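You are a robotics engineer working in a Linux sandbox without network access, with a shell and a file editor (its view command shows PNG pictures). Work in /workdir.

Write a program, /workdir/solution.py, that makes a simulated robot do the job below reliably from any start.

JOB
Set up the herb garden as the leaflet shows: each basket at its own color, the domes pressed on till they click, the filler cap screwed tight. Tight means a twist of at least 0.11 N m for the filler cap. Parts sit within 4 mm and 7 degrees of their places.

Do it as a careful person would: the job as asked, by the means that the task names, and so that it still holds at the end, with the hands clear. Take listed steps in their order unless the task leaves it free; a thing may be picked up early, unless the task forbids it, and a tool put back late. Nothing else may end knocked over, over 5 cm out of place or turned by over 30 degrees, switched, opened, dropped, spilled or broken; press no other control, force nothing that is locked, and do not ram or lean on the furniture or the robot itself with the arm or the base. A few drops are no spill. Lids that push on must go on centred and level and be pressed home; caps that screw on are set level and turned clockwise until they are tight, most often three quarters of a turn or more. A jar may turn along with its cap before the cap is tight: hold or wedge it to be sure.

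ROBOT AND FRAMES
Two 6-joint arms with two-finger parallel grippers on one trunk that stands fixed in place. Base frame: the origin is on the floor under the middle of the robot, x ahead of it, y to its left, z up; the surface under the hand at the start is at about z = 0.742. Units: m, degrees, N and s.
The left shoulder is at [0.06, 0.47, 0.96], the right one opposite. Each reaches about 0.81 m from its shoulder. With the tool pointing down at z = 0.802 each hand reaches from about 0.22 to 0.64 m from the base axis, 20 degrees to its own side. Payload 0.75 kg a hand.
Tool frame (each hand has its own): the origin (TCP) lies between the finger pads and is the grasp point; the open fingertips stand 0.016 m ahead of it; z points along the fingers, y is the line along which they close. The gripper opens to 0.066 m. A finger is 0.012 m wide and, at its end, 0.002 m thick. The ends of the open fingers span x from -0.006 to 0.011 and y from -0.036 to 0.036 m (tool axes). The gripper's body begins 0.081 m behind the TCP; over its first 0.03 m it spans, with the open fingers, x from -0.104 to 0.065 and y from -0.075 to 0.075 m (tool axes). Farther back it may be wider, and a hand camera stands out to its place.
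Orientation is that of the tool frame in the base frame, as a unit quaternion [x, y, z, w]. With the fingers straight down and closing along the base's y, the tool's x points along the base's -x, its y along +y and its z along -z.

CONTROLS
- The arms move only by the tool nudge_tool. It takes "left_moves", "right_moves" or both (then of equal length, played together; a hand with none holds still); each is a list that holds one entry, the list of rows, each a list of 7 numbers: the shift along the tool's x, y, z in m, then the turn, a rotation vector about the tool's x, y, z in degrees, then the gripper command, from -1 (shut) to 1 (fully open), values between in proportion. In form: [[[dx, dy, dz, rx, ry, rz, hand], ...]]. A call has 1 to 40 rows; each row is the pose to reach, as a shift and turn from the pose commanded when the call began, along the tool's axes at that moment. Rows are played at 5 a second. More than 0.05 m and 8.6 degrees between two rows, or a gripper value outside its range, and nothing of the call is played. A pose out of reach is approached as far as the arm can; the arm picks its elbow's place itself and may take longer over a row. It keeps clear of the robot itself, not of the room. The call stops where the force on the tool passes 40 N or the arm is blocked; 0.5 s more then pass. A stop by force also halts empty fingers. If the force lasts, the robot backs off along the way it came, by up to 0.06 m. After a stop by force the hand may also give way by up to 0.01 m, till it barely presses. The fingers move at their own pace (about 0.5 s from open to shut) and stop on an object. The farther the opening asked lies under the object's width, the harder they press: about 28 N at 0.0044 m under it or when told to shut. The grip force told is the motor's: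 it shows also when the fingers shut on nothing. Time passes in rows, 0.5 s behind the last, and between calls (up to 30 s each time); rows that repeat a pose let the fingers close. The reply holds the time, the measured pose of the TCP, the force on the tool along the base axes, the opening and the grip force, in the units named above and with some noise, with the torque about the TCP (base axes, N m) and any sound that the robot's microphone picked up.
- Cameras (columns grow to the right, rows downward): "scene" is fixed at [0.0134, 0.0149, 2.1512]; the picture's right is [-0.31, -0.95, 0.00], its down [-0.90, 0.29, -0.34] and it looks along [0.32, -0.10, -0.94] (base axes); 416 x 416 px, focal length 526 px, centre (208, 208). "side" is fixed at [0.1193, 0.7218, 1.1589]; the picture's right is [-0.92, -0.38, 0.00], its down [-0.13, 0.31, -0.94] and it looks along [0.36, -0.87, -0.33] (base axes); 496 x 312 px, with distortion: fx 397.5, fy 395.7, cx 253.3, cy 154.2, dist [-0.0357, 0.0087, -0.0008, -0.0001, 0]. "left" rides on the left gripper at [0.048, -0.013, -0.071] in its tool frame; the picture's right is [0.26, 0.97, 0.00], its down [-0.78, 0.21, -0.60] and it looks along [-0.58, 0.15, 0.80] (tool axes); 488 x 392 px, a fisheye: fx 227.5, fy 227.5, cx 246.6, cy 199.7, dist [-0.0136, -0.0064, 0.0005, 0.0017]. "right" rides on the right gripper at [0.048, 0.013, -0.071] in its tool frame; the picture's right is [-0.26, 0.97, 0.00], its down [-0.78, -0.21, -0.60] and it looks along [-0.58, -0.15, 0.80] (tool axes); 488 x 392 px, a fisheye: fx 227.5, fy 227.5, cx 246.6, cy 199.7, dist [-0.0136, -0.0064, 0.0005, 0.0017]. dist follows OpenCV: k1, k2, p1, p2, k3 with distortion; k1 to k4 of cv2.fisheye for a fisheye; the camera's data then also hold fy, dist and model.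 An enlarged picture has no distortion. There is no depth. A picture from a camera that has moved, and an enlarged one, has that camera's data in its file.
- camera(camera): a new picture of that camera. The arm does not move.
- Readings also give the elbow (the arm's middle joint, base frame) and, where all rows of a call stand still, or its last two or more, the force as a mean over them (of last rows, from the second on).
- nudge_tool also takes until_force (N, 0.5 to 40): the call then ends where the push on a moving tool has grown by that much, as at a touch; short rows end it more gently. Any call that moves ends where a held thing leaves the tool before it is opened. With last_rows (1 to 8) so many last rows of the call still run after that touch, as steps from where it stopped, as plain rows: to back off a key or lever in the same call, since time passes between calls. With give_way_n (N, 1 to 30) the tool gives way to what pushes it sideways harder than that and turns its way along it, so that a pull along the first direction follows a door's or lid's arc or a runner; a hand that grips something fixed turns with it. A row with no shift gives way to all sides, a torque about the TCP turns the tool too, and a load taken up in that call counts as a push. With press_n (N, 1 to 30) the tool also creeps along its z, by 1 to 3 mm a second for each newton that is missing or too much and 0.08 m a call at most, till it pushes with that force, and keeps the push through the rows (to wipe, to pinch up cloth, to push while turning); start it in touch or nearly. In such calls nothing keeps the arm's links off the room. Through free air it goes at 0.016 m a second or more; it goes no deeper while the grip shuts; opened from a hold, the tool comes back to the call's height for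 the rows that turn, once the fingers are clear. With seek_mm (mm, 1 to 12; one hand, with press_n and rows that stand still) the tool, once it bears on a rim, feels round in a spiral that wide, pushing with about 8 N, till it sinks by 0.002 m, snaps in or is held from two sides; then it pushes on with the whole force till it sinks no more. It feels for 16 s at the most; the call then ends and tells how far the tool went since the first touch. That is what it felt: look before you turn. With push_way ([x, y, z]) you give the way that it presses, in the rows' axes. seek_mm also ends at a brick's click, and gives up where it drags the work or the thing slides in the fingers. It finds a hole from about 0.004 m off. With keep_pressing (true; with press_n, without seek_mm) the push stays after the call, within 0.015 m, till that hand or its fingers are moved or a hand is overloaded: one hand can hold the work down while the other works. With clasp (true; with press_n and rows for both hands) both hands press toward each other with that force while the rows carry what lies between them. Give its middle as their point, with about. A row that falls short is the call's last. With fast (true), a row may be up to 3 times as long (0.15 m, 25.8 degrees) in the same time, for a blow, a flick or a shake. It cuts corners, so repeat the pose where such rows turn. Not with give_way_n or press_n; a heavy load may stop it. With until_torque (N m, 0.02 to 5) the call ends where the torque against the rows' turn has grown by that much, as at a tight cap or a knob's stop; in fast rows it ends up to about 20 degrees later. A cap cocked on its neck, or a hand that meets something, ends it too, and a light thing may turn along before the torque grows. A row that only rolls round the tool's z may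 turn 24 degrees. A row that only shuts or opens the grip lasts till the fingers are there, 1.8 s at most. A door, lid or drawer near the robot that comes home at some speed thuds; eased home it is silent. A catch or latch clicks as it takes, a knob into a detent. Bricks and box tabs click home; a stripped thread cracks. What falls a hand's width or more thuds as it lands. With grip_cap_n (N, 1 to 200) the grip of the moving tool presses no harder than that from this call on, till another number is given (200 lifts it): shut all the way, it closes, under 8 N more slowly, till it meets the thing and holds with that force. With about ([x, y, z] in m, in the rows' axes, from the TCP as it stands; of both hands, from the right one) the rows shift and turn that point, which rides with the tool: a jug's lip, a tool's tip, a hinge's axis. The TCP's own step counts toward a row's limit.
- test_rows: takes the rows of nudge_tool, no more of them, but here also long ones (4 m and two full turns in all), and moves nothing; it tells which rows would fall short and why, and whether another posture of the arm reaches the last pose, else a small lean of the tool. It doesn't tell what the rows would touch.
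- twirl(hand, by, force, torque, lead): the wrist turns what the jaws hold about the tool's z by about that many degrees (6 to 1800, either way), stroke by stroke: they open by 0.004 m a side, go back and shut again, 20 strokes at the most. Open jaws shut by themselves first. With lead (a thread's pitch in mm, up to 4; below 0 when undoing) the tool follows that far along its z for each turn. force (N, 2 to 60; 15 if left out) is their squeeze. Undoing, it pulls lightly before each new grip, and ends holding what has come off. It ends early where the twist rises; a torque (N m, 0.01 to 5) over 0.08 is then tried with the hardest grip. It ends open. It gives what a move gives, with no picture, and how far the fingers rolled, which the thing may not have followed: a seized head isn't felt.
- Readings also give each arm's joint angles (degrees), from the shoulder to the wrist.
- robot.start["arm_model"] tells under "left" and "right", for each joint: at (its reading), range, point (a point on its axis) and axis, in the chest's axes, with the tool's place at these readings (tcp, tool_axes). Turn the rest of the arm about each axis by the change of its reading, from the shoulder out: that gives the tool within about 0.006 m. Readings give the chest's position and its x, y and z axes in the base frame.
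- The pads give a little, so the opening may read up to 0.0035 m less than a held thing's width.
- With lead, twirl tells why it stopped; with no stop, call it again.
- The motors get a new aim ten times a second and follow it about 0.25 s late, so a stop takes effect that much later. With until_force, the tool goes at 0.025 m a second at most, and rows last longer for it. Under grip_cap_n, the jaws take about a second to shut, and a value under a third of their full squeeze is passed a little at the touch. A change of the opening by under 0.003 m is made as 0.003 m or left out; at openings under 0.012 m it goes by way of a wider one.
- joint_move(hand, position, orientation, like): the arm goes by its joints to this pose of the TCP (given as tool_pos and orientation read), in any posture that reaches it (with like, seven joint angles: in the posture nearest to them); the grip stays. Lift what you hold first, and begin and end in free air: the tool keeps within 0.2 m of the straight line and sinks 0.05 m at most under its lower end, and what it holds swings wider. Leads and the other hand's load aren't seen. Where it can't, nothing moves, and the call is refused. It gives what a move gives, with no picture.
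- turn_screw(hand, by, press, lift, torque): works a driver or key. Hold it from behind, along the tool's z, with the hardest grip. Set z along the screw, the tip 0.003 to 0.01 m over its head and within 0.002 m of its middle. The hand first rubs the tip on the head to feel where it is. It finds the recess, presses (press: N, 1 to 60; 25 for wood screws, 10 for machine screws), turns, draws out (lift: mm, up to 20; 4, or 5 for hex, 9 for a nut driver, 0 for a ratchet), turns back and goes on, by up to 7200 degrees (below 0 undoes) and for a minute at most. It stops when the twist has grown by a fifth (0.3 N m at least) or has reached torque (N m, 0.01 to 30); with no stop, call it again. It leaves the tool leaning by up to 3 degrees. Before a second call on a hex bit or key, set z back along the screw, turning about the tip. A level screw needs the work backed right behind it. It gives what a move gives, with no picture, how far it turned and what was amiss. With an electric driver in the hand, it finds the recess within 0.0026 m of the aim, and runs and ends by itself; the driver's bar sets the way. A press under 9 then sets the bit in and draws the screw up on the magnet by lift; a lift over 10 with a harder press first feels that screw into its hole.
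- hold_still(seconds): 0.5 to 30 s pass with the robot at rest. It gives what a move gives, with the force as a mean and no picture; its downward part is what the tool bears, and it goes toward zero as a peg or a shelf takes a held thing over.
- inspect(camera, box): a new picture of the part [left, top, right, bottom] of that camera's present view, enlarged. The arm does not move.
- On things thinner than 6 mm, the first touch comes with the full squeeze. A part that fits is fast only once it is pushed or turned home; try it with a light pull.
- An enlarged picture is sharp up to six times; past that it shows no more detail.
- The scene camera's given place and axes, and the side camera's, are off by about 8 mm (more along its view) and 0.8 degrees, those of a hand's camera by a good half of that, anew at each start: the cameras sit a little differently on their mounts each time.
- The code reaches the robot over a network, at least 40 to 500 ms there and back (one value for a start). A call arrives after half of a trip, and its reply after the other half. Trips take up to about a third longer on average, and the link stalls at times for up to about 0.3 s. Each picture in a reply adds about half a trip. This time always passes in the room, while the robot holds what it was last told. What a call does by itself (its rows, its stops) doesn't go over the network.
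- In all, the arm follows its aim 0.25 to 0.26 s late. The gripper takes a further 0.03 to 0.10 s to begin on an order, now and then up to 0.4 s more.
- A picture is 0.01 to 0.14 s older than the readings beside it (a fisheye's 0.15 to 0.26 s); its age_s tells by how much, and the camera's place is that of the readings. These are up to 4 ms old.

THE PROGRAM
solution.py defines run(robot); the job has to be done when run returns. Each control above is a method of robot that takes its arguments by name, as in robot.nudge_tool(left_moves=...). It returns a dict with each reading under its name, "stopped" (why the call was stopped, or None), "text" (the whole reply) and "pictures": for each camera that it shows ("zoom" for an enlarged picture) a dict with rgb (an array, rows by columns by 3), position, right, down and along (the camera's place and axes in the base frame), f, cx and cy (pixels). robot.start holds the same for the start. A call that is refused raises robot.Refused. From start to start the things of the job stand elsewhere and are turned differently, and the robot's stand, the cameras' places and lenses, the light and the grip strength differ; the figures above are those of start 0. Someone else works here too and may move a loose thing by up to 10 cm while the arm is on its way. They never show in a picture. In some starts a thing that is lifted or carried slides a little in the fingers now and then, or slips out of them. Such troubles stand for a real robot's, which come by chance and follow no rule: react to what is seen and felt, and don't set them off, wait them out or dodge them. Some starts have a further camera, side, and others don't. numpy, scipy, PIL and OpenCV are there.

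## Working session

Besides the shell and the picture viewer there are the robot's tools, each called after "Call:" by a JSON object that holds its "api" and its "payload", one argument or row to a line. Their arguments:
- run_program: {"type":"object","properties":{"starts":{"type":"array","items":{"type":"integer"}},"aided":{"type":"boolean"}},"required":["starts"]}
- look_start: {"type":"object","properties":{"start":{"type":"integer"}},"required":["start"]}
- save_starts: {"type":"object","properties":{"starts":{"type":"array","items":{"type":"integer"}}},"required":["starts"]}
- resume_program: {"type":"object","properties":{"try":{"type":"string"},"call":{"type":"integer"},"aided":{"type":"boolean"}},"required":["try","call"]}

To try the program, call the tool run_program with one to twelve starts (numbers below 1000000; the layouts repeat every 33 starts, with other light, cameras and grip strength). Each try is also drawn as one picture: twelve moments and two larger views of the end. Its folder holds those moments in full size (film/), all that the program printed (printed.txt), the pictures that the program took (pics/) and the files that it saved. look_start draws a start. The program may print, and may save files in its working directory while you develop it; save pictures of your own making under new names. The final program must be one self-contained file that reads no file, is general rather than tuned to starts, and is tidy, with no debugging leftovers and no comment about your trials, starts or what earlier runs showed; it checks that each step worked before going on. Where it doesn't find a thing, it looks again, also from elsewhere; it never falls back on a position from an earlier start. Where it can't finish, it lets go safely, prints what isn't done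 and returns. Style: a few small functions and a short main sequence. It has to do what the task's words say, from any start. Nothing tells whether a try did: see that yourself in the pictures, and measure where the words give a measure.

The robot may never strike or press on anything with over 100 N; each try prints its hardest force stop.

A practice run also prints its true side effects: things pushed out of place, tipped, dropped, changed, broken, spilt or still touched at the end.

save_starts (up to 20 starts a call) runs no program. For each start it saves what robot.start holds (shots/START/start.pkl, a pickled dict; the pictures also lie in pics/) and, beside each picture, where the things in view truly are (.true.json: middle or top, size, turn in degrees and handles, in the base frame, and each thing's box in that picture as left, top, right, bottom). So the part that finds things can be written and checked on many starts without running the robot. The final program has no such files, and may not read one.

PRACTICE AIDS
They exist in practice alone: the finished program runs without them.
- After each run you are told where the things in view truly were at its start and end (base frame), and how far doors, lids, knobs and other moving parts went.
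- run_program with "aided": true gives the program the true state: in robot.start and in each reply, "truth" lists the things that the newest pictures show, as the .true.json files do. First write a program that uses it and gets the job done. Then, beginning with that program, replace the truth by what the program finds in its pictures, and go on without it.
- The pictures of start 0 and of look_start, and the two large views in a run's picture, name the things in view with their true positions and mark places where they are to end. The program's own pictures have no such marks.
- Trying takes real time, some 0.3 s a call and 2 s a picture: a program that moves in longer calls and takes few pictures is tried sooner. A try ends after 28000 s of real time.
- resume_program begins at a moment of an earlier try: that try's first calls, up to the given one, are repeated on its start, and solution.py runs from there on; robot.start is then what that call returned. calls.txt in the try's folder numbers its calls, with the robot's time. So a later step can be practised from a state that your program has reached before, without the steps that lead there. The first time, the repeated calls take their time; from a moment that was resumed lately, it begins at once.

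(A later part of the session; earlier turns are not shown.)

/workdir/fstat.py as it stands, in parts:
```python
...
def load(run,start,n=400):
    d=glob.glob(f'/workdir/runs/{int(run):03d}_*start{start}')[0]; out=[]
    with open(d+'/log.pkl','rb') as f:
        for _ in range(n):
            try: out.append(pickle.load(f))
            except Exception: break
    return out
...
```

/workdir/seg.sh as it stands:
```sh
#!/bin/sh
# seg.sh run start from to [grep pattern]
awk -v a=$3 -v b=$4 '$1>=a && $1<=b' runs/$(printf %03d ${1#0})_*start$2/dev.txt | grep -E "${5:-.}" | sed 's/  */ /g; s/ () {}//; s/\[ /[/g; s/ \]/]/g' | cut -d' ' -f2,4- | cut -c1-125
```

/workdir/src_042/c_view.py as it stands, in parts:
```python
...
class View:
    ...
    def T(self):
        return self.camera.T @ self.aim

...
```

Call:
{"api": "run_program", "payload": {
  "starts": [105,106,107,108,109,110,111,112,113,114,115,116]
}}

```text
start 105: the program ran to its end; ended at 1412 s after 728 calls; force stops 0; side effects: none; picture: runs/042_start105/film.png
truly, at the start (base frame, m): herb garden tank middle [0.43, -0.127, 0.768], turned -94.0 degrees; garden pump middle [0.23, -0.294, 0.758], turned 71.0 degrees; herb garden deck middle [0.279, 0.166, 0.751], turned -90.0 degrees; green pod basket middle [0.306, -0.277, 0.76], turned -8.0 degrees; peat sponge middle [0.399, -0.311, 0.763], turned 133.0 degrees; yellow pod basket middle [0.319, -0.046, 0.76], turned -88.0 degrees; peat sponge middle [0.576, -0.053, 0.763], turned 175.0 degrees; blue pod basket middle [0.283, -0.395, 0.76], turned -58.0 degrees; peat sponge middle [0.525, -0.187, 0.763], turned -92.0 degrees; purple pod basket middle [0.321, -0.107, 0.76], turned 84.0 degrees; peat sponge middle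 [0.548, -0.243, 0.763], turned -109.0 degrees; orange pod basket middle [0.229, -0.136, 0.76], turned -143.0 degrees; peat sponge middle [0.439, -0.398, 0.763], turned -177.0 degrees; lamp post middle [0.332, -0.527, 0.743], turned -101.0 degrees; grow lamp middle [0.609, -0.478, 0.751], turned 163.0 degrees; filler cap middle [0.356, -0.377, 0.744], turned 63.0 degrees
truly, at the end (base frame, m): herb garden tank middle [0.43, -0.127, 0.768], turned -94.0 degrees; garden pump middle [0.445, -0.057, 0.764], turned -94.0 degrees; herb garden deck middle [0.418, -0.126, 0.811], turned -94.0 degrees; green pod basket middle [0.414, -0.011, 0.795], turned -139.0 degrees; peat sponge middle [0.402, -0.181, 0.801], turned 105.0 degrees; yellow pod basket middle [0.41, -0.068, 0.795], turned -62.0 degrees; peat sponge middle [0.415, -0.01, 0.801], turned -141.0 degrees; blue pod basket middle [0.406, -0.125, 0.795], turned -36.0 degrees; peat sponge middle [0.409, -0.068, 0.801], turned -80.0 degrees; purple pod basket middle [0.402, -0.181, 0.795], turned 131.0 degrees; peat sponge middle [0.406, -0.124, 0.801], turned -73.0 degrees; orange pod basket middle [0.398, -0.237, 0.795], turned -105.0 degrees; peat sponge middle [0.397, -0.237, 0.801], turned -169.0 degrees; lamp post middle [0.483, -0.13, 0.845], turned 86.0 degrees; grow lamp middle [0.436, -0.127, 0.912], turned -94.0 degrees; filler cap middle [0.445, -0.228, 0.815], turned 74.0 degrees
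green basket: it is not where it was

start 106: the program ran to its end; ended at 1239 s after 687 calls; force stops 0; side effects: none; picture: runs/042_start106/film.png
truly, at the start (base frame, m): herb garden tank middle [0.441, -0.017, 0.781], turned -93.0 degrees; garden pump middle [0.56, -0.007, 0.771], turned 132.0 degrees; herb garden deck middle [0.28, 0.246, 0.763], turned -87.0 degrees; green pod basket middle [0.352, -0.26, 0.773], turned 11.0 degrees; peat sponge middle [0.276, -0.269, 0.776], turned 172.0 degrees; yellow pod basket middle [0.3, 0.019, 0.773], turned -117.0 degrees; peat sponge middle [0.356, -0.317, 0.776], turned 90.0 degrees; blue pod basket middle [0.24, -0.195, 0.773], turned 88.0 degrees; peat sponge middle [0.609, 0.072, 0.776], turned -126.0 degrees; purple pod basket middle [0.319, -0.104, 0.773], turned -4.0 degrees; peat sponge middle [0.251, -0.122, 0.776], turned -75.0 degrees; orange pod basket middle [0.244, -0.057, 0.773], turned -88.0 degrees; peat sponge middle [0.245, -0.367, 0.776], turned 30.0 degrees; lamp post middle [0.37, -0.363, 0.756], turned -87.0 degrees; grow lamp middle [0.622, -0.283, 0.763], turned -80.0 degrees; filler cap middle [0.456, -0.286, 0.756], turned -107.0 degrees
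truly, at the end (base frame, m): herb garden tank middle [0.437, -0.017, 0.781], turned -93.0 degrees; garden pump middle [0.453, 0.052, 0.777], turned 87.0 degrees; herb garden deck middle [0.426, -0.015, 0.823], turned -93.0 degrees; green pod basket middle [0.422, 0.098, 0.808], turned -107.0 degrees; peat sponge middle [0.414, -0.015, 0.814], turned 96.0 degrees; yellow pod basket middle [0.417, 0.043, 0.808], turned -105.0 degrees; peat sponge middle [0.41, -0.072, 0.814], turned 119.0 degrees; blue pod basket middle [0.413, -0.015, 0.808], turned -5.0 degrees; peat sponge middle [0.421, 0.098, 0.814], turned -95.0 degrees; purple pod basket middle [0.41, -0.072, 0.808], turned 41.0 degrees; peat sponge middle [0.416, 0.043, 0.814], turned -33.0 degrees; orange pod basket middle [0.409, -0.128, 0.808], turned -54.0 degrees; peat sponge middle [0.408, -0.127, 0.814], turned 83.0 degrees; lamp post middle [0.491, -0.02, 0.858], turned -93.0 degrees; grow lamp middle [0.443, -0.017, 0.925], turned -93.0 degrees; filler cap middle [0.453, -0.117, 0.827], turned -81.0 degrees

start 107: the program ran to its end; ended at 372 s after 220 calls; force stops 2, the hardest at 45 N; side effects: none; picture: runs/042_start107/film.png
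truly, at the start (base frame, m): herb garden tank middle [0.545, 0.011, 0.782], turned 76.0 degrees; garden pump middle [0.304, -0.404, 0.772], turned 30.0 degrees; herb garden deck middle [0.382, 0.367, 0.765], turned -88.0 degrees; green pod basket middle [0.38, -0.074, 0.774], turned 165.0 degrees; peat sponge middle [0.707, 0.249, 0.777], turned -79.0 degrees; yellow pod basket middle [0.311, 0.071, 0.774], turned -83.0 degrees; peat sponge middle [0.411, -0.133, 0.777], turned 44.0 degrees; blue pod basket middle [0.354, -0.208, 0.774], turned -141.0 degrees; peat sponge middle [0.385, 0.073, 0.777], turned 147.0 degrees; purple pod basket middle [0.306, -0.105, 0.774], turned 24.0 degrees; peat sponge middle [0.372, 0.135, 0.777], turned -100.0 degrees; orange pod basket middle [0.284, -0.015, 0.774], turned -89.0 degrees; peat sponge middle [0.465, -0.382, 0.777], turned -174.0 degrees; lamp post middle [0.344, -0.343, 0.757], turned -97.0 degrees; grow lamp middle [0.581, -0.305, 0.765], turned -97.0 degrees; filler cap middle [0.485, -0.22, 0.758], turned -178.0 degrees
truly, at the end (base frame, m): herb garden tank middle [0.545, 0.011, 0.782], turned 76.0 degrees; garden pump middle [0.28, -0.365, 0.764], turned 18.0 degrees; herb garden deck middle [0.382, 0.367, 0.765], turned -88.0 degrees; green pod basket middle [0.38, -0.074, 0.774], turned 165.0 degrees; peat sponge middle [0.707, 0.249, 0.777], turned -79.0 degrees; yellow pod basket middle [0.311, 0.071, 0.774], turned -83.0 degrees; peat sponge middle [0.411, -0.133, 0.777], turned 44.0 degrees; blue pod basket middle [0.354, -0.208, 0.774], turned -141.0 degrees; peat sponge middle [0.385, 0.073, 0.777], turned 147.0 degrees; purple pod basket middle [0.306, -0.105, 0.774], turned 24.0 degrees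; peat sponge middle [0.372, 0.135, 0.777], turned -100.0 degrees; orange pod basket middle [0.284, -0.015, 0.774], turned -89.0 degrees; peat sponge middle [0.465, -0.382, 0.777], turned -174.0 degrees; lamp post middle [0.344, -0.341, 0.757], turned -99.0 degrees; grow lamp middle [0.581, -0.305, 0.765], turned -97.0 degrees; filler cap middle [0.485, -0.22, 0.758], turned -178.0 degrees
pump: stopped in row 1 (right hand): the held thing left the tool; the commanded pose is now the measured one
pump: no grip reaches both the part and its place
pump: it is not where it was
pump: no grip reaches both the part and its place
pump: no grip reaches both the part and its place
pump: it is not where it was
pump: stopped in row 4 (right hand): the force on the tool passed its limit at 40 N (the readings are from after the stop); the commanded pose is now the measured one
pump: it is not where it was
pump: stopped in row 5 (right hand): the force on the tool passed its limit at 45 N (the readings are from after the stop); the commanded pose is now the measured one
Stopped, as the pump could not be fitted. Not done: deck, lamp, post, blue basket, green basket, orange basket, purple basket, yellow basket, filler cap, pump, sponge, sponge, sponge, sponge, sponge, dome, dome, dome, dome, dome

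start 108: the program ran to its end; ended at 1489 s after 739 calls; force stops 0; side effects: none; picture: runs/042_start108/film.png
truly, at the start (base frame, m): herb garden tank middle [0.492, -0.246, 0.767], turned -100.0 degrees; garden pump middle [0.635, -0.301, 0.757], turned 8.0 degrees; herb garden deck middle [0.365, 0.052, 0.749], turned -102.0 degrees; green pod basket middle [0.33, -0.404, 0.759], turned -109.0 degrees; peat sponge middle [0.556, -0.015, 0.762], turned -40.0 degrees; yellow pod basket middle [0.348, -0.181, 0.759], turned -6.0 degrees; peat sponge middle [0.606, -0.193, 0.762], turned 68.0 degrees; blue pod basket middle [0.344, -0.482, 0.759], turned -1.0 degrees; peat sponge middle [0.47, -0.427, 0.762], turned 83.0 degrees; purple pod basket middle [0.375, -0.256, 0.759], turned -81.0 degrees; peat sponge middle [0.63, -0.376, 0.762], turned -72.0 degrees; orange pod basket middle [0.282, -0.288, 0.759], turned -158.0 degrees; peat sponge middle [0.339, -0.343, 0.762], turned -98.0 degrees; lamp post middle [0.304, -0.626, 0.742], turned -79.0 degrees; grow lamp middle [0.558, -0.603, 0.749], turned 150.0 degrees; filler cap middle [0.413, -0.501, 0.742], turned -91.0 degrees
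truly, at the end (base frame, m): herb garden tank middle [0.492, -0.246, 0.767], turned -100.0 degrees; garden pump middle [0.515, -0.18, 0.763], turned -101.0 degrees; herb garden deck middle [0.48, -0.243, 0.809], turned -100.0 degrees; green pod basket middle [0.488, -0.128, 0.794], turned -76.0 degrees; peat sponge middle [0.488, -0.129, 0.8], turned -9.0 degrees; yellow pod basket middle [0.478, -0.185, 0.794], turned -14.0 degrees; peat sponge middle [0.478, -0.184, 0.8], turned 85.0 degrees; blue pod basket middle [0.468, -0.24, 0.794], turned 35.0 degrees; peat sponge middle [0.448, -0.352, 0.8], turned 23.0 degrees; purple pod basket middle [0.458, -0.296, 0.794], turned -49.0 degrees; peat sponge middle [0.458, -0.296, 0.8], turned -54.0 degrees; orange pod basket middle [0.448, -0.353, 0.794], turned 174.0 degrees; peat sponge middle [0.467, -0.24, 0.8], turned -107.0 degrees; lamp post middle [0.544, -0.256, 0.844], turned -100.0 degrees; grow lamp middle [0.497, -0.248, 0.911], turned -100.0 degrees; filler cap middle [0.495, -0.347, 0.813], turned -77.0 degrees
dome: it is not where it was

start 109: the program ran to its end; ended at 1164 s after 694 calls; force stops 0; side effects: none; picture: runs/042_start109/film.png
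truly, at the start (base frame, m): herb garden tank middle [0.414, -0.152, 0.768], turned -102.0 degrees; garden pump middle [0.364, -0.498, 0.758], turned 177.0 degrees; herb garden deck middle [0.3, 0.152, 0.75], turned -100.0 degrees; green pod basket middle [0.216, -0.297, 0.76], turned 35.0 degrees; peat sponge middle [0.556, -0.149, 0.763], turned 78.0 degrees; yellow pod basket middle [0.302, -0.11, 0.76], turned -59.0 degrees; peat sponge middle [0.306, -0.179, 0.763], turned 85.0 degrees; blue pod basket middle [0.269, -0.401, 0.76], turned -122.0 degrees; peat sponge middle [0.54, -0.373, 0.763], turned 99.0 degrees; purple pod basket middle [0.198, -0.218, 0.76], turned 81.0 degrees; peat sponge middle [0.274, -0.329, 0.763], turned 134.0 degrees; orange pod basket middle [0.216, -0.159, 0.76], turned -103.0 degrees; peat sponge middle [0.503, -0.251, 0.763], turned 60.0 degrees; lamp post middle [0.227, -0.497, 0.743], turned -125.0 degrees; grow lamp middle [0.563, -0.523, 0.751], turned 143.0 degrees; filler cap middle [0.341, -0.393, 0.743], turned 65.0 degrees
truly, at the end (base frame, m): herb garden tank middle [0.414, -0.15, 0.768], turned -103.0 degrees; garden pump middle [0.44, -0.084, 0.764], turned 77.0 degrees; herb garden deck middle [0.402, -0.148, 0.81], turned -103.0 degrees; green pod basket middle [0.416, -0.033, 0.795], turned -158.0 degrees; peat sponge middle [0.416, -0.033, 0.801], turned 93.0 degrees; yellow pod basket middle [0.404, -0.089, 0.795], turned -27.0 degrees; peat sponge middle [0.403, -0.089, 0.801], turned 148.0 degrees; blue pod basket middle [0.391, -0.146, 0.795], turned -90.0 degrees; peat sponge middle [0.364, -0.256, 0.801], turned 160.0 degrees; purple pod basket middle [0.378, -0.202, 0.795], turned 127.0 degrees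; peat sponge middle [0.378, -0.201, 0.801], turned 136.0 degrees; orange pod basket middle [0.364, -0.256, 0.795], turned -73.0 degrees; peat sponge middle [0.391, -0.145, 0.801], turned 77.0 degrees; lamp post middle [0.227, -0.497, 0.743], turned -125.0 degrees; grow lamp middle [0.563, -0.523, 0.751], turned 143.0 degrees; filler cap middle [0.411, -0.253, 0.815], turned 67.0 degrees
dome: it is not where it was
dome: no grip reaches both the part and its place
dome: it is not where it was
dome: it is not where it was
dome: it is not where it was
dome: it is not where it was
dome: no grip reaches both the part and its place
dome: no grip reaches both the part and its place
dome: no grip reaches both the part and its place
Stopped, as the dome could not be fitted. Not done: lamp, post, dome, dome, dome, dome, dome

start 110: the program ran to its end; ended at 1483 s after 874 calls; force stops 1, the hardest at 40 N; side effects: none; picture: runs/042_start110/film.png
truly, at the start (base frame, m): herb garden tank middle [0.548, 0.122, 0.768], turned -79.0 degrees; garden pump middle [0.388, -0.085, 0.758], turned -74.0 degrees; herb garden deck middle [0.276, 0.302, 0.751], turned -86.0 degrees; green pod basket middle [0.387, -0.25, 0.76], turned -78.0 degrees; peat sponge middle [0.445, -0.097, 0.763], turned -144.0 degrees; yellow pod basket middle [0.299, 0.083, 0.76], turned -139.0 degrees; peat sponge middle [0.379, 0.066, 0.763], turned -106.0 degrees; blue pod basket middle [0.387, -0.16, 0.76], turned -96.0 degrees; peat sponge middle [0.525, -0.068, 0.763], turned 164.0 degrees; purple pod basket middle [0.311, -0.116, 0.76], turned -116.0 degrees; peat sponge middle [0.584, -0.079, 0.763], turned 146.0 degrees; orange pod basket middle [0.31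, 0.016, 0.76], turned -76.0 degrees; peat sponge middle [0.33, -0.191, 0.763], turned 131.0 degrees; lamp post middle [0.383, -0.36, 0.743], turned -57.0 degrees; grow lamp middle [0.647, -0.284, 0.751], turned 162.0 degrees; filler cap middle [0.499, -0.154, 0.744], turned 95.0 degrees
truly, at the end (base frame, m): herb garden tank middle [0.548, 0.118, 0.768], turned -82.0 degrees; garden pump middle [0.548, 0.189, 0.764], turned 97.0 degrees; herb garden deck middle [0.535, 0.118, 0.811], turned -82.0 degrees; green pod basket middle [0.509, 0.228, 0.795], turned -10.0 degrees; peat sponge middle [0.531, 0.059, 0.801], turned -124.0 degrees; yellow pod basket middle [0.516, 0.171, 0.795], turned -100.0 degrees; peat sponge middle [0.508, 0.228, 0.801], turned -78.0 degrees; blue pod basket middle [0.525, 0.115, 0.795], turned -82.0 degrees; peat sponge middle [0.516, 0.171, 0.801], turned -155.0 degrees; purple pod basket middle [0.531, 0.059, 0.795], turned -99.0 degrees; peat sponge middle [0.525, 0.115, 0.801], turned 159.0 degrees; orange pod basket middle [0.538, 0.004, 0.795], turned -99.0 degrees; peat sponge middle [0.539, 0.004, 0.801], turned -142.0 degrees; lamp post middle [0.601, 0.126, 0.845], turned -82.0 degrees; grow lamp middle [0.553, 0.119, 0.912], turned -82.0 degrees; filler cap middle [0.582, 0.023, 0.815], turned -167.0 degrees
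filler cap: stopped in row 3 (left hand): the force on the tool passed its limit at 40 N (the readings are from after the stop); the commanded pose is now the measured one

start 111: the program ran to its end; ended at 1324 s after 672 calls; force stops 0; side effects: none; picture: runs/042_start111/film.png
truly, at the start (base frame, m): herb garden tank middle [0.447, -0.126, 0.777], turned -94.0 degrees; garden pump middle [0.333, -0.06, 0.767], turned -167.0 degrees; herb garden deck middle [0.301, 0.149, 0.76], turned -96.0 degrees; green pod basket middle [0.311, -0.308, 0.769], turned -93.0 degrees; peat sponge middle [0.537, 0.065, 0.772], turned 61.0 degrees; yellow pod basket middle [0.27, -0.07, 0.769], turned -6.0 degrees; peat sponge middle [0.575, -0.022, 0.772], turned -15.0 degrees; blue pod basket middle [0.229, -0.379, 0.769], turned -87.0 degrees; peat sponge middle [0.346, -0.37, 0.772], turned 45.0 degrees; purple pod basket middle [0.288, -0.213, 0.769], turned 133.0 degrees; peat sponge middle [0.609, -0.217, 0.772], turned -61.0 degrees; orange pod basket middle [0.247, -0.135, 0.769], turned 80.0 degrees; peat sponge middle [0.245, -0.278, 0.772], turned -69.0 degrees; lamp post middle [0.315, -0.459, 0.752], turned -86.0 degrees; grow lamp middle [0.556, -0.467, 0.76], turned -95.0 degrees; filler cap middle [0.43, -0.334, 0.753], turned 93.0 degrees
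truly, at the end (base frame, m): herb garden tank middle [0.447, -0.126, 0.777], turned -94.0 degrees; garden pump middle [0.464, -0.057, 0.773], turned -94.0 degrees; herb garden deck middle [0.435, -0.125, 0.82], turned -94.0 degrees; green pod basket middle [0.433, -0.01, 0.804], turned -136.0 degrees; peat sponge middle [0.433, -0.011, 0.81], turned 62.0 degrees; yellow pod basket middle [0.428, -0.067, 0.804], turned -6.0 degrees; peat sponge middle [0.428, -0.067, 0.81], turned 31.0 degrees; blue pod basket middle [0.425, -0.124, 0.804], turned -54.0 degrees; peat sponge middle [0.414, -0.238, 0.81], turned 51.0 degrees; purple pod basket middle [0.421, -0.18, 0.804], turned 127.0 degrees; peat sponge middle [0.425, -0.124, 0.81], turned -49.0 degrees; orange pod basket middle [0.415, -0.238, 0.804], turned 85.0 degrees; peat sponge middle [0.421, -0.18, 0.81], turned -62.0 degrees; lamp post middle [0.5, -0.13, 0.855], turned 86.0 degrees; grow lamp middle [0.452, -0.126, 0.922], turned -94.0 degrees; filler cap middle [0.461, -0.227, 0.824], turned 58.0 degrees

start 112: the program ran to its end; ended at 1248 s after 698 calls; force stops 0; side effects: none; picture: runs/042_start112/film.png
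truly, at the start (base frame, m): herb garden tank middle [0.469, -0.151, 0.77], turned -98.0 degrees; garden pump middle [0.345, -0.334, 0.76], turned -39.0 degrees; herb garden deck middle [0.362, 0.138, 0.752], turned -104.0 degrees; green pod basket middle [0.318, -0.42, 0.762], turned -110.0 degrees; peat sponge middle [0.566, -0.216, 0.765], turned -124.0 degrees; yellow pod basket middle [0.267, -0.057, 0.762], turned -151.0 degrees; peat sponge middle [0.476, -0.358, 0.765], turned 79.0 degrees; blue pod basket middle [0.249, -0.393, 0.762], turned -33.0 degrees; peat sponge middle [0.607, -0.053, 0.765], turned 173.0 degrees; purple pod basket middle [0.238, -0.22, 0.762], turned -95.0 degrees; peat sponge middle [0.287, -0.294, 0.765], turned 72.0 degrees; orange pod basket middle [0.309, -0.189, 0.762], turned -177.0 degrees; peat sponge middle [0.555, -0.29, 0.765], turned 37.0 degrees; lamp post middle [0.256, -0.467, 0.745], turned -104.0 degrees; grow lamp middle [0.49, -0.499, 0.753], turned 20.0 degrees; filler cap middle [0.326, -0.254, 0.745], turned -14.0 degrees
truly, at the end (base frame, m): herb garden tank middle [0.469, -0.151, 0.77], turned -98.0 degrees; garden pump middle [0.49, -0.085, 0.766], turned 82.0 degrees; herb garden deck middle [0.458, -0.149, 0.812], turned -98.0 degrees; green pod basket middle [0.463, -0.035, 0.797], turned 117.0 degrees; peat sponge middle [0.455, -0.091, 0.803], turned -116.0 degrees; yellow pod basket middle [0.454, -0.091, 0.797], turned -173.0 degrees; peat sponge middle [0.431, -0.259, 0.803], turned 81.0 degrees; blue pod basket middle [0.447, -0.146, 0.797], turned -11.0 degrees; peat sponge middle [0.463, -0.035, 0.803], turned -149.0 degrees; purple pod basket middle [0.439, -0.202, 0.797], turned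 -70.0 degrees; peat sponge middle [0.439, -0.202, 0.803], turned 52.0 degrees; orange pod basket middle [0.431, -0.259, 0.797], turned 172.0 degrees; peat sponge middle [0.447, -0.147, 0.803], turned 60.0 degrees; lamp post middle [0.522, -0.159, 0.847], turned -98.0 degrees; grow lamp middle [0.474, -0.152, 0.914], turned -98.0 degrees; filler cap middle [0.477, -0.252, 0.817], turned -6.0 degrees
lamp: stopped in row 3 (right hand): the held thing left the tool; the commanded pose is now the measured one

start 113: the program ran to its end; ended at 1252 s after 742 calls; force stops 0; side effects: none; picture: runs/042_start113/film.png
truly, at the start (base frame, m): herb garden tank middle [0.445, -0.124, 0.776], turned 78.0 degrees; garden pump middle [0.264, -0.569, 0.766], turned 163.0 degrees; herb garden deck middle [0.304, 0.131, 0.758], turned 88.0 degrees; green pod basket middle [0.275, -0.336, 0.768], turned 109.0 degrees; peat sponge middle [0.321, -0.151, 0.771], turned 90.0 degrees; yellow pod basket middle [0.249, -0.082, 0.768], turned 16.0 degrees; peat sponge middle [0.275, -0.196, 0.771], turned -155.0 degrees; blue pod basket middle [0.344, -0.421, 0.768], turned 178.0 degrees; peat sponge middle [0.418, -0.353, 0.771], turned 11.0 degrees; purple pod basket middle [0.211, -0.263, 0.768], turned -101.0 degrees; peat sponge middle [0.213, -0.334, 0.771], turned -123.0 degrees; orange pod basket middle [0.2, -0.15, 0.768], turned -120.0 degrees; peat sponge middle [0.466, -0.345, 0.771], turned -28.0 degrees; lamp post middle [0.288, -0.479, 0.751], turned -93.0 degrees; grow lamp middle [0.56, -0.532, 0.759], turned -122.0 degrees; filler cap middle [0.43, -0.417, 0.751], turned 22.0 degrees
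truly, at the end (base frame, m): herb garden tank middle [0.436, -0.133, 0.776], turned 81.0 degrees; garden pump middle [0.413, -0.199, 0.772], turned -99.0 degrees; herb garden deck middle [0.449, -0.134, 0.818], turned 81.0 degrees; green pod basket middle [0.443, -0.248, 0.803], turned 114.0 degrees; peat sponge middle [0.477, -0.024, 0.809], turned 130.0 degrees; yellow pod basket middle [0.452, -0.191, 0.803], turned 22.0 degrees; peat sponge middle [0.47, -0.08, 0.809], turned 156.0 degrees; blue pod basket middle [0.46, -0.137, 0.803], turned -158.0 degrees; peat sponge middle [0.443, -0.248, 0.809], turned 5.0 degrees; purple pod basket middle [0.47, -0.08, 0.803], turned 74.0 degrees; peat sponge middle [0.459, -0.136, 0.809], turned -143.0 degrees; orange pod basket middle [0.478, -0.024, 0.803], turned 81.0 degrees; peat sponge middle [0.452, -0.19, 0.809], turned 6.0 degrees; lamp post middle [0.383, -0.124, 0.853], turned -99.0 degrees; grow lamp middle [0.43, -0.132, 0.92], turned 81.0 degrees; filler cap middle [0.433, -0.03, 0.823], turned 133.0 degrees
filler cap: stopped in row 3 (right hand): the held thing left the tool; the commanded pose is now the measured one

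start 114: the program ran to its end; ended at 1401 s after 769 calls; force stops 0; side effects: none; picture: runs/042_start114/film.png
truly, at the start (base frame, m): herb garden tank middle [0.489, 0.073, 0.776], turned -77.0 degrees; garden pump middle [0.472, -0.149, 0.766], turned 99.0 degrees; herb garden deck middle [0.265, 0.295, 0.758], turned -79.0 degrees; green pod basket middle [0.327, -0.168, 0.768], turned -127.0 degrees; peat sponge middle [0.367, 0.096, 0.771], turned -35.0 degrees; yellow pod basket middle [0.367, 0.013, 0.768], turned 177.0 degrees; peat sponge middle [0.529, 0.265, 0.771], turned -66.0 degrees; blue pod basket middle [0.43, -0.232, 0.768], turned -152.0 degrees; peat sponge middle [0.417, -0.093, 0.771], turned 150.0 degrees; purple pod basket middle [0.319, -0.091, 0.768], turned -80.0 degrees; peat sponge middle [0.633, -0.006, 0.771], turned -118.0 degrees; orange pod basket middle [0.298, 0.071, 0.768], turned -108.0 degrees; peat sponge middle [0.489, -0.367, 0.771], turned 167.0 degrees; lamp post middle [0.425, -0.332, 0.751], turned -78.0 degrees; grow lamp middle [0.628, -0.201, 0.758], turned -82.0 degrees; filler cap middle [0.515, -0.214, 0.751], turned 49.0 degrees
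truly, at the end (base frame, m): herb garden tank middle [0.487, 0.073, 0.776], turned -77.0 degrees; garden pump middle [0.482, 0.143, 0.772], turned -77.0 degrees; herb garden deck middle [0.476, 0.069, 0.818], turned -76.0 degrees; green pod basket middle [0.437, 0.178, 0.803], turned 171.0 degrees; peat sponge middle [0.45, 0.123, 0.809], turned -75.0 degrees; yellow pod basket middle [0.45, 0.123, 0.803], turned -165.0 degrees; peat sponge middle [0.438, 0.178, 0.809], turned -114.0 degrees; blue pod basket middle [0.465, 0.067, 0.803], turned -45.0 degrees; peat sponge middle [0.465, 0.067, 0.809], turned 137.0 degrees; purple pod basket middle [0.477, 0.012, 0.803], turned -64.0 degrees; peat sponge middle [0.477, 0.012, 0.809], turned -41.0 degrees; orange pod basket middle [0.492, -0.046, 0.803], turned -130.0 degrees; peat sponge middle [0.492, -0.046, 0.809], turned -95.0 degrees; lamp post middle [0.539, 0.085, 0.853], turned -77.0 degrees; grow lamp middle [0.493, 0.074, 0.92], turned -77.0 degrees; filler cap middle [0.532, -0.02, 0.822], turned 19.0 degrees
filler cap: it is not where it was

start 115: the program ran to its end; ended at 1370 s after 784 calls; force stops 0; side effects: none; picture: runs/042_start115/film.png
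truly, at the start (base frame, m): herb garden tank middle [0.514, -0.18, 0.77], turned -92.0 degrees; garden pump middle [0.531, -0.385, 0.76], turned 83.0 degrees; herb garden deck middle [0.36, 0.064, 0.753], turned -98.0 degrees; green pod basket middle [0.406, -0.404, 0.762], turned 144.0 degrees; peat sponge middle [0.661, -0.176, 0.765], turned -136.0 degrees; yellow pod basket middle [0.333, -0.149, 0.762], turned 114.0 degrees; peat sponge middle [0.624, -0.244, 0.765], turned 94.0 degrees; blue pod basket middle [0.293, -0.345, 0.762], turned -91.0 degrees; peat sponge middle [0.318, -0.513, 0.765], turned 168.0 degrees; purple pod basket middle [0.354, -0.326, 0.762], turned 175.0 degrees; peat sponge middle [0.4, -0.261, 0.765], turned 15.0 degrees; orange pod basket middle [0.341, -0.228, 0.762], turned -75.0 degrees; peat sponge middle [0.4, -0.198, 0.765], turned -104.0 degrees; lamp post middle [0.387, -0.586, 0.745], turned -93.0 degrees; grow lamp middle [0.635, -0.522, 0.753], turned 8.0 degrees; filler cap middle [0.473, -0.413, 0.746], turned -105.0 degrees
truly, at the end (base frame, m): herb garden tank middle [0.512, -0.181, 0.77], turned -93.0 degrees; garden pump middle [0.527, -0.112, 0.766], turned -94.0 degrees; herb garden deck middle [0.501, -0.18, 0.813], turned -93.0 degrees; green pod basket middle [0.494, -0.067, 0.797], turned -62.0 degrees; peat sponge middle [0.494, -0.066, 0.803], turned -149.0 degrees; yellow pod basket middle [0.491, -0.124, 0.797], turned 144.0 degrees; peat sponge middle [0.49, -0.18, 0.803], turned 105.0 degrees; blue pod basket middle [0.49, -0.179, 0.797], turned -80.0 degrees; peat sponge middle [0.485, -0.293, 0.803], turned -149.0 degrees; purple pod basket middle [0.486, -0.235, 0.797], turned 178.0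 degrees; peat sponge middle [0.486, -0.236, 0.803], turned 47.0 degrees; orange pod basket middle [0.485, -0.294, 0.797], turned -92.0 degrees; peat sponge middle [0.491, -0.123, 0.803], turned -8.0 degrees; lamp post middle [0.566, -0.183, 0.848], turned 87.0 degrees; grow lamp middle [0.518, -0.181, 0.915], turned -93.0 degrees; filler cap middle [0.529, -0.281, 0.817], turned -77.0 degrees
green basket: it is not between the fingers

start 116: the program ran to its end; ended at 1557 s after 746 calls; force stops 0; side effects: none; picture: runs/042_start116/film.png
truly, at the start (base frame, m): herb garden tank middle [0.472, -0.098, 0.769], turned -95.0 degrees; garden pump middle [0.453, -0.294, 0.759], turned -103.0 degrees; herb garden deck middle [0.305, 0.157, 0.751], turned -93.0 degrees; green pod basket middle [0.336, -0.307, 0.761], turned -95.0 degrees; peat sponge middle [0.375, -0.06, 0.764], turned 111.0 degrees; yellow pod basket middle [0.298, -0.065, 0.761], turned -69.0 degrees; peat sponge middle [0.58, -0.053, 0.764], turned 70.0 degrees; blue pod basket middle [0.256, -0.305, 0.761], turned -113.0 degrees; peat sponge middle [0.52, -0.34, 0.764], turned -22.0 degrees; purple pod basket middle [0.239, -0.212, 0.761], turned -95.0 degrees; peat sponge middle [0.296, -0.514, 0.764], turned -87.0 degrees; orange pod basket middle [0.284, -0.156, 0.761], turned 89.0 degrees; peat sponge middle [0.49, -0.42, 0.764], turned 83.0 degrees; lamp post middle [0.307, -0.443, 0.744], turned -107.0 degrees; grow lamp middle [0.611, -0.451, 0.751], turned 87.0 degrees; filler cap middle [0.335, -0.238, 0.744], turned 10.0 degrees
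truly, at the end (base frame, m): herb garden tank middle [0.472, -0.098, 0.769], turned -95.0 degrees; herb garden deck middle [0.461, -0.098, 0.811], turned -95.0 degrees; green pod basket middle [0.458, 0.017, 0.796], turned 123.0 degrees; peat sponge middle [0.454, -0.039, 0.802], turned 162.0 degrees; yellow pod basket middle [0.454, -0.039, 0.796], turned -91.0 degrees; peat sponge middle [0.458, 0.016, 0.802], turned 47.0 degrees; blue pod basket middle [0.45, -0.096, 0.796], turned -119.0 degrees; peat sponge middle [0.449, -0.096, 0.802], turned 6.0 degrees; purple pod basket middle [0.445, -0.154, 0.796], turned -67.0 degrees; peat sponge middle [0.44, -0.21, 0.802], turned -50.0 degrees; orange pod basket middle [0.44, -0.21, 0.796], turned 79.0 degrees; peat sponge middle [0.445, -0.153, 0.802], turned 109.0 degrees; lamp post middle [0.526, -0.102, 0.846], turned 85.0 degrees; grow lamp middle [0.478, -0.098, 0.913], turned -95.0 degrees; filler cap middle [0.485, -0.2, 0.815], turned 7.0 degrees; pod dome middle [0.454, -0.039, 0.826], turned -127.0 degrees
```

```bash
cd /workdir; ./seg.sh 042 107 36 225 "pump|TROUBLE|PLAN|grip" | cut -c1-120 | head -70
```

```text
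37 p19 STEP pump
37 p19 PLAN pump [0.3 -0.41] right tilt 10 width 0.04 stop None
39 p20 fit right pump 0.92 77 m 1.46 [0.8 0.2 -0. -0. 0.1 -0.3]
42 p21 fit right pump 0.97 72 m 1.50 [-0.4 0.4 0.5 -0.1 -0. 0.]
43 p21 grip (0, 28) w 39.3 24.8
45 p22 fit right pump 0.35 67 m 0.34 [-1.1 0.8 -1.2 2.1 -2. 1.4]
46 p22 TROUBLE stopped in row 1 (right hand): the held thing left the tool; the commanded pose is now the measured one
47 p22 grip (0.01,) w 9.9 0.2
61 p33 fit scene pump 0.90 69 m 0.96 [2.2 -0.1 -1.3 0. -2.7 0.]
63 p34 fit right pump 0.92 76 m 1.04 [1.3 -0.2 -1.7 0. -4.1 -0.]
63 p34 FOUND pump table [0.28 -0.37 0.76] [-0. 1. -0.]
63 p34 TROUBLE no grip reaches both the part and its place
77 p45 fit scene pump 0.75 77 m 0.76 [7.6 5. -0.2 0. 0. -0.3]
77 p45 FOUND pump table [0.29 -0.37 0.77] [0. -0. 1.]
77 p45 PLAN pump [0.29 -0.37] right tilt 20 width 0.04 stop None
79 p46 fit right pump 0.47 74 m 0.37 [-5.4 0.8 0.1 0. 0. 0.4]
79 p46 TROUBLE it is not where it was
93 p57 fit scene pump 0.71 65 m 0.73 [0. 0.3 -4.8 -2.7 0. -0.]
95 p58 fit right pump 0.89 75 m 0.96 [-0.8 -0.2 -0.9 0. 3.2 -0.]
95 p58 FOUND pump table [0.28 -0.37 0.76] [-0. 1. -0.]
95 p58 TROUBLE no grip reaches both the part and its place
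109 p69 fit scene pump 0.74 77 m 0.63 [-0.1 -1. 4.3 -1.3 0. 0.]
119 p74 fit right pump 0.69 59 m 0.32 [0.2 -1.1 -3. -3.9 0. -0.]
119 p74 FOUND pump table [0.28 -0.37 0.77] [-1. 0. -0.]
119 p74 TROUBLE no grip reaches both the part and its place
133 p85 fit scene pump 0.73 78 m 0.73 [7.5 4.9 -0.2 0. 0. 0.5]
133 p85 FOUND pump table [0.29 -0.37 0.77] [0. -0. 1.]
133 p85 PLAN pump [0.29 -0.37] right tilt -10 width 0.04 stop None
135 p86 fit right pump 0.45 87 m 0.61 [0.5 -4.1 -0.1 -0.1 -0. 2.4]
135 p86 TROUBLE it is not where it was
149 p97 fit scene pump 0.69 77 m 0.65 [-0.1 -1.4 4.1 -2.1 0. 0.]
159 p102 fit right pump 0.73 55 m 0.58 [1.2 -0.1 1.8 0. -3.2 0.]
159 p102 FOUND pump table [0.28 -0.38 0.76] [0. 1. 0.]
159 p102 PLAN pump [0.28 -0.36] right tilt -40 width 0.04 stop None
161 p103 fit right pump 0.85 80 m 1.03 [-0.7 0.1 -0.5 0.1 -0.6 -0.1]
162 p103 TROUBLE stopped in row 4 (right hand): the force on the tool passed its limit at 40 N (the readings are from af
176 p114 fit scene pump 0.66 82 m 0.56 [0.1 2.7 2.4 -7.3 0. 0.]
186 p119 fit right pump 0.71 59 m 0.62 [6.8 -0.1 -5.9 0. -9.9 0.]
186 p119 FOUND pump table [0.28 -0.37 0.76] [-0. 1. 0.]
186 p119 PLAN pump [0.26 -0.38] right tilt -40 width 0.01 stop None
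188 p120 fit right pump 0.52 83 m 0.52 [3.8 0.3 -4.1 -0. -1.2 0.1]
188 p120 TROUBLE it is not where it was
202 p131 fit scene pump 0.63 81 m 0.54 [0.1 2.9 2.7 -7.1 0. 0.]
214 p137 fit right pump 0.72 86 m 0.55 [2.2 -0.2 1.8 -0. -3.9 0.]
214 p137 FOUND pump table [0.28 -0.38 0.76] [0. 1. 0.]
214 p137 PLAN pump [0.28 -0.36] right tilt -40 width 0.04 stop None
216 p138 fit right pump 0.92 84 m 1.13 [0.2 0.2 -1. 0.1 -0.2 -0.]
217 p138 TROUBLE stopped in row 5 (right hand): the force on the tool passed its limit at 45 N (the readings are from af
217 p138 TROUBLE the pump could not be fitted
```

```bash
cd /workdir && n=$(grep -m1 "STEP dome" runs/042_start109/dev.txt | awk '{print $1}'); ./seg.sh 042 109 0 45 "dome" | cut -c1-120;  ./seg.sh 042 109 $n 700 "dome|TROUBLE" | cut -c1-120 | head -50; python3 -c "
import pickle
print([(T[:2,3].round(3)) for n,T in pickle.load(open('runs/042_start109/found.pkl','rb')) if n=='dome'])
print([(T[:2,3].round(3)) for n,T in pickle.load(open('runs/034_start76/found.pkl','rb')) if n=='dome'])"
```

```text
15 p9 fit scene dome 0.94 102 m 1.02 [12.2 -4.5 11. -0.2 -0.5 -0.1]
15 p9 fit scene dome 0.91 103 m 0.95 [11.1 -3.3 0.8 -0.2 -0.5 -0.1]
15 p9 fit scene dome 0.90 105 m 0.89 [12. -4.7 14.1 -0.3 -0.5 -0.]
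15 p9 fit scene dome 0.90 102 m 0.82 [11.3 -5.1 8.9 -0.2 -0.5 -0.]
15 p9 fit scene dome 0.82 102 m 0.82 [10.6 -5.5 7.8 -0.2 -0.5 -0.]
19 p11 fit left dome 0.72 102 m 0.25 [-0.2 -1.4 0.2 -0.1 -0.1 -0.2]
19 p11 fit left dome 0.23 18 m -1.47 [-0.3 -0.3 -0. -0. -0. -0.]
21 p12 fit left dome 0.70 102 m 0.12 [-0.1 -0.7 -0.4 -0. 0.1 -0.]
21 p12 fit left dome 0.61 102 m -0.15 [0. 0.1 0. -0.1 0. 0.]
21 p12 fit left dome 0.69 61 m 0.09 [-0.5 -0.6 -0.1 -0.1 0. -0.]
21 p12 fit left dome 0.46 102 m -0.19 [-0.4 -0.4 0. -0.1 -0. 0.]
23 p13 fit left dome 0.41 103 m -0.50 [-0.2 0.2 0.1 0. -0. 0.]
23 p13 fit left dome 0.67 66 m -0.09 [0.3 -0.6 -0.1 0. 0. -0.]
34 p18 fit right dome 0.80 84 m 0.24 [-0.9 1.2 0.3 0. 0. 0.]
34 p18 fit right dome 0.71 73 m 0.19 [0.2 0.1 0.1 0. -0. -0.]
374 p148 STEP dome
374 p148 PLAN dome [0.44 0.16] left tilt 20 width 0.038 stop None
377 p149 fit left dome 0.55 102 m 0.40 [-1. 0.1 0.1 0. 0. -0.]
377 p149 TROUBLE it is not where it was
393 p161 fit right dome 0.53 102 m 0.17 [0.6 -0.4 3.9 0.2 3.5 -0.]
395 p162 fit right dome 0.62 94 m 0.55 [0.8 -2.2 -1.1 1.6 5.9 0.]
397 p163 fit right dome 0.57 77 m 0.25 [-1.4 -1.3 -3.5 3.1 1.9 -0.]
409 p168 fit right dome 0.81 72 m 0.20 [-2.9 -0.1 -1. -0. 2.9 -0.]
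409 p168 FOUND dome table [0.44 0.15 0.75] [0. 1. -0.]
409 p168 TROUBLE no grip reaches both the part and its place
425 p180 fit right dome 0.58 85 m 0.35 [0.4 2. -2.5 0.8 4.9 -0.]
427 p181 fit right dome 0.64 90 m 0.50 [0. -2.1 -1.6 2.9 4.7 0.]
429 p182 fit right dome 0.59 103 m 0.36 [-2.6 -0.7 -0.5 -2.7 -2.4 -0.]
441 p187 fit right dome 0.80 61 m 0.07 [0.3 -0. 1.7 0. 0.9 0.]
441 p187 FOUND dome table [0.44 0.15 0.75] [-0. 1. -0.]
441 p187 PLAN dome [0.46 0.15] left tilt -40 width 0.038 stop None
444 p188 fit left dome 0.07 67 m -2.03 [0.1 -0. 2.3 -0. 0.5 -0.]
444 p188 TROUBLE it is not where it was
458 p199 fit scene dome 0.73 68 m 0.06 [1.9 -0.1 1.6 -0. 1. 0.]
469 p204 fit right dome 0.79 55 m 0.03 [1.7 -0.1 0.1 -0. 0.4 0.]
469 p204 FOUND dome table [0.44 0.15 0.75] [-0. 1. -0.]
469 p204 PLAN dome [0.46 0.15] left tilt -50 width 0.038 stop None
472 p205 fit left dome 0.13 89 m -1.23 [-1. -0.1 0.9 -0. 0. -0.]
472 p205 TROUBLE it is not where it was
486 p216 fit scene dome 0.70 70 m 0.17 [-0.2 -0. 1.5 0. 4.3 -0.]
497 p221 fit right dome 0.64 50 m 0.11 [-1.2 -0.1 -1.5 0. 2.2 -0.]
497 p221 FOUND dome table [0.44 0.15 0.75] [0. 1. 0.]
497 p221 PLAN dome [0.43 0.15] left tilt -40 width 0.038 stop None
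500 p222 fit left dome 0.30 64 m -0.48 [2.4 -0. 0.3 0. -0.2 -0.]
500 p222 TROUBLE it is not where it was
516 p234 fit right dome 0.60 85 m 0.42 [0.5 -1.8 -2.2 -2.4 4.6 -0.]
518 p235 fit right dome 0.66 90 m 0.49 [-0. -2.1 -1.9 2. 4.6 0.]
520 p236 fit right dome 0.44 75 m 0.03 [-1.5 -1.1 -4.7 1.6 1.3 0.]
532 p241 fit right dome 0.93 31 m 0.43 [-1.8 -1.4 -0.1 -0. 0. 0.]
532 p241 FOUND dome table [0.44 0.16 0.75] [0. 0. 1.]
532 p241 PLAN dome [0.44 0.16] left tilt -20 width 0.038 stop None
535 p242 fit left dome 0.39 101 m -0.06 [1.5 3.4 0.1 0. 0. -0.]
535 p242 TROUBLE it is not where it was
551 p254 fit right dome 0.46 102 m 0.09 [0.2 -0.6 3.2 0.7 2.1 -0.]
553 p255 fit right dome 0.60 79 m 0.25 [-0.1 -1.6 -2.8 1.7 3.4 -0.]
555 p256 fit right dome 0.56 76 m 0.19 [-1.6 -1.2 -3.7 3.2 1.4 -0.]
567 p261 fit right dome 0.86 56 m 0.32 [-2.8 -0.1 0.2 -0. 2. -0.]
567 p261 FOUND dome table [0.44 0.15 0.75] [0. 1. -0.]
567 p261 TROUBLE no grip reaches both the part and its place
583 p273 fit right dome 0.60 81 m 0.28 [-0.4 2.1 -3. 0.8 4.8 -0.]
585 p274 fit right dome 0.56 88 m 0.35 [1.5 1.2 -2.3 4.6 3. 0.1]
587 p275 fit right dome 0.63 76 m 0.22 [1.8 0.2 -4. 2.9 0.7 0.]
603 p282 fit right dome 0.83 88 m 0.14 [-3.5 -0.5 1.2 -0.1 -2.4 -0.1]
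603 p282 FOUND dome table [0.44 0.15 0.75] [0. 1. 0.]
603 p282 TROUBLE no grip reaches both the part and its place
[array([0.599, 0.151]), array([0.538, 0.155]), array([0.525, 0.087]), array([0.443, 0.163]), array([0.424, 0.046])]
[array([0.599, 0.152]), array([0.525, 0.088]), array([0.424, 0.047]), array([0.442, 0.162]), array([0.537, 0.156])]
```

```bash
cd /workdir && wc -l src/*.py
```

```text
    57 src/a_kin.py
   146 src/b_shape.py
   102 src/c_view.py
   114 src/d_fit.py
    85 src/dev.py
   207 src/e_parts.py
    55 src/f_chain.py
   184 src/g_belief.py
   126 src/h_map.py
   155 src/i_arm.py
   166 src/j_bench.py
   144 src/k_plan.py
   130 src/l_look.py
   291 src/m_handle.py
    85 src/n_finish.py
    84 src/y_main.py
  2131 total
```

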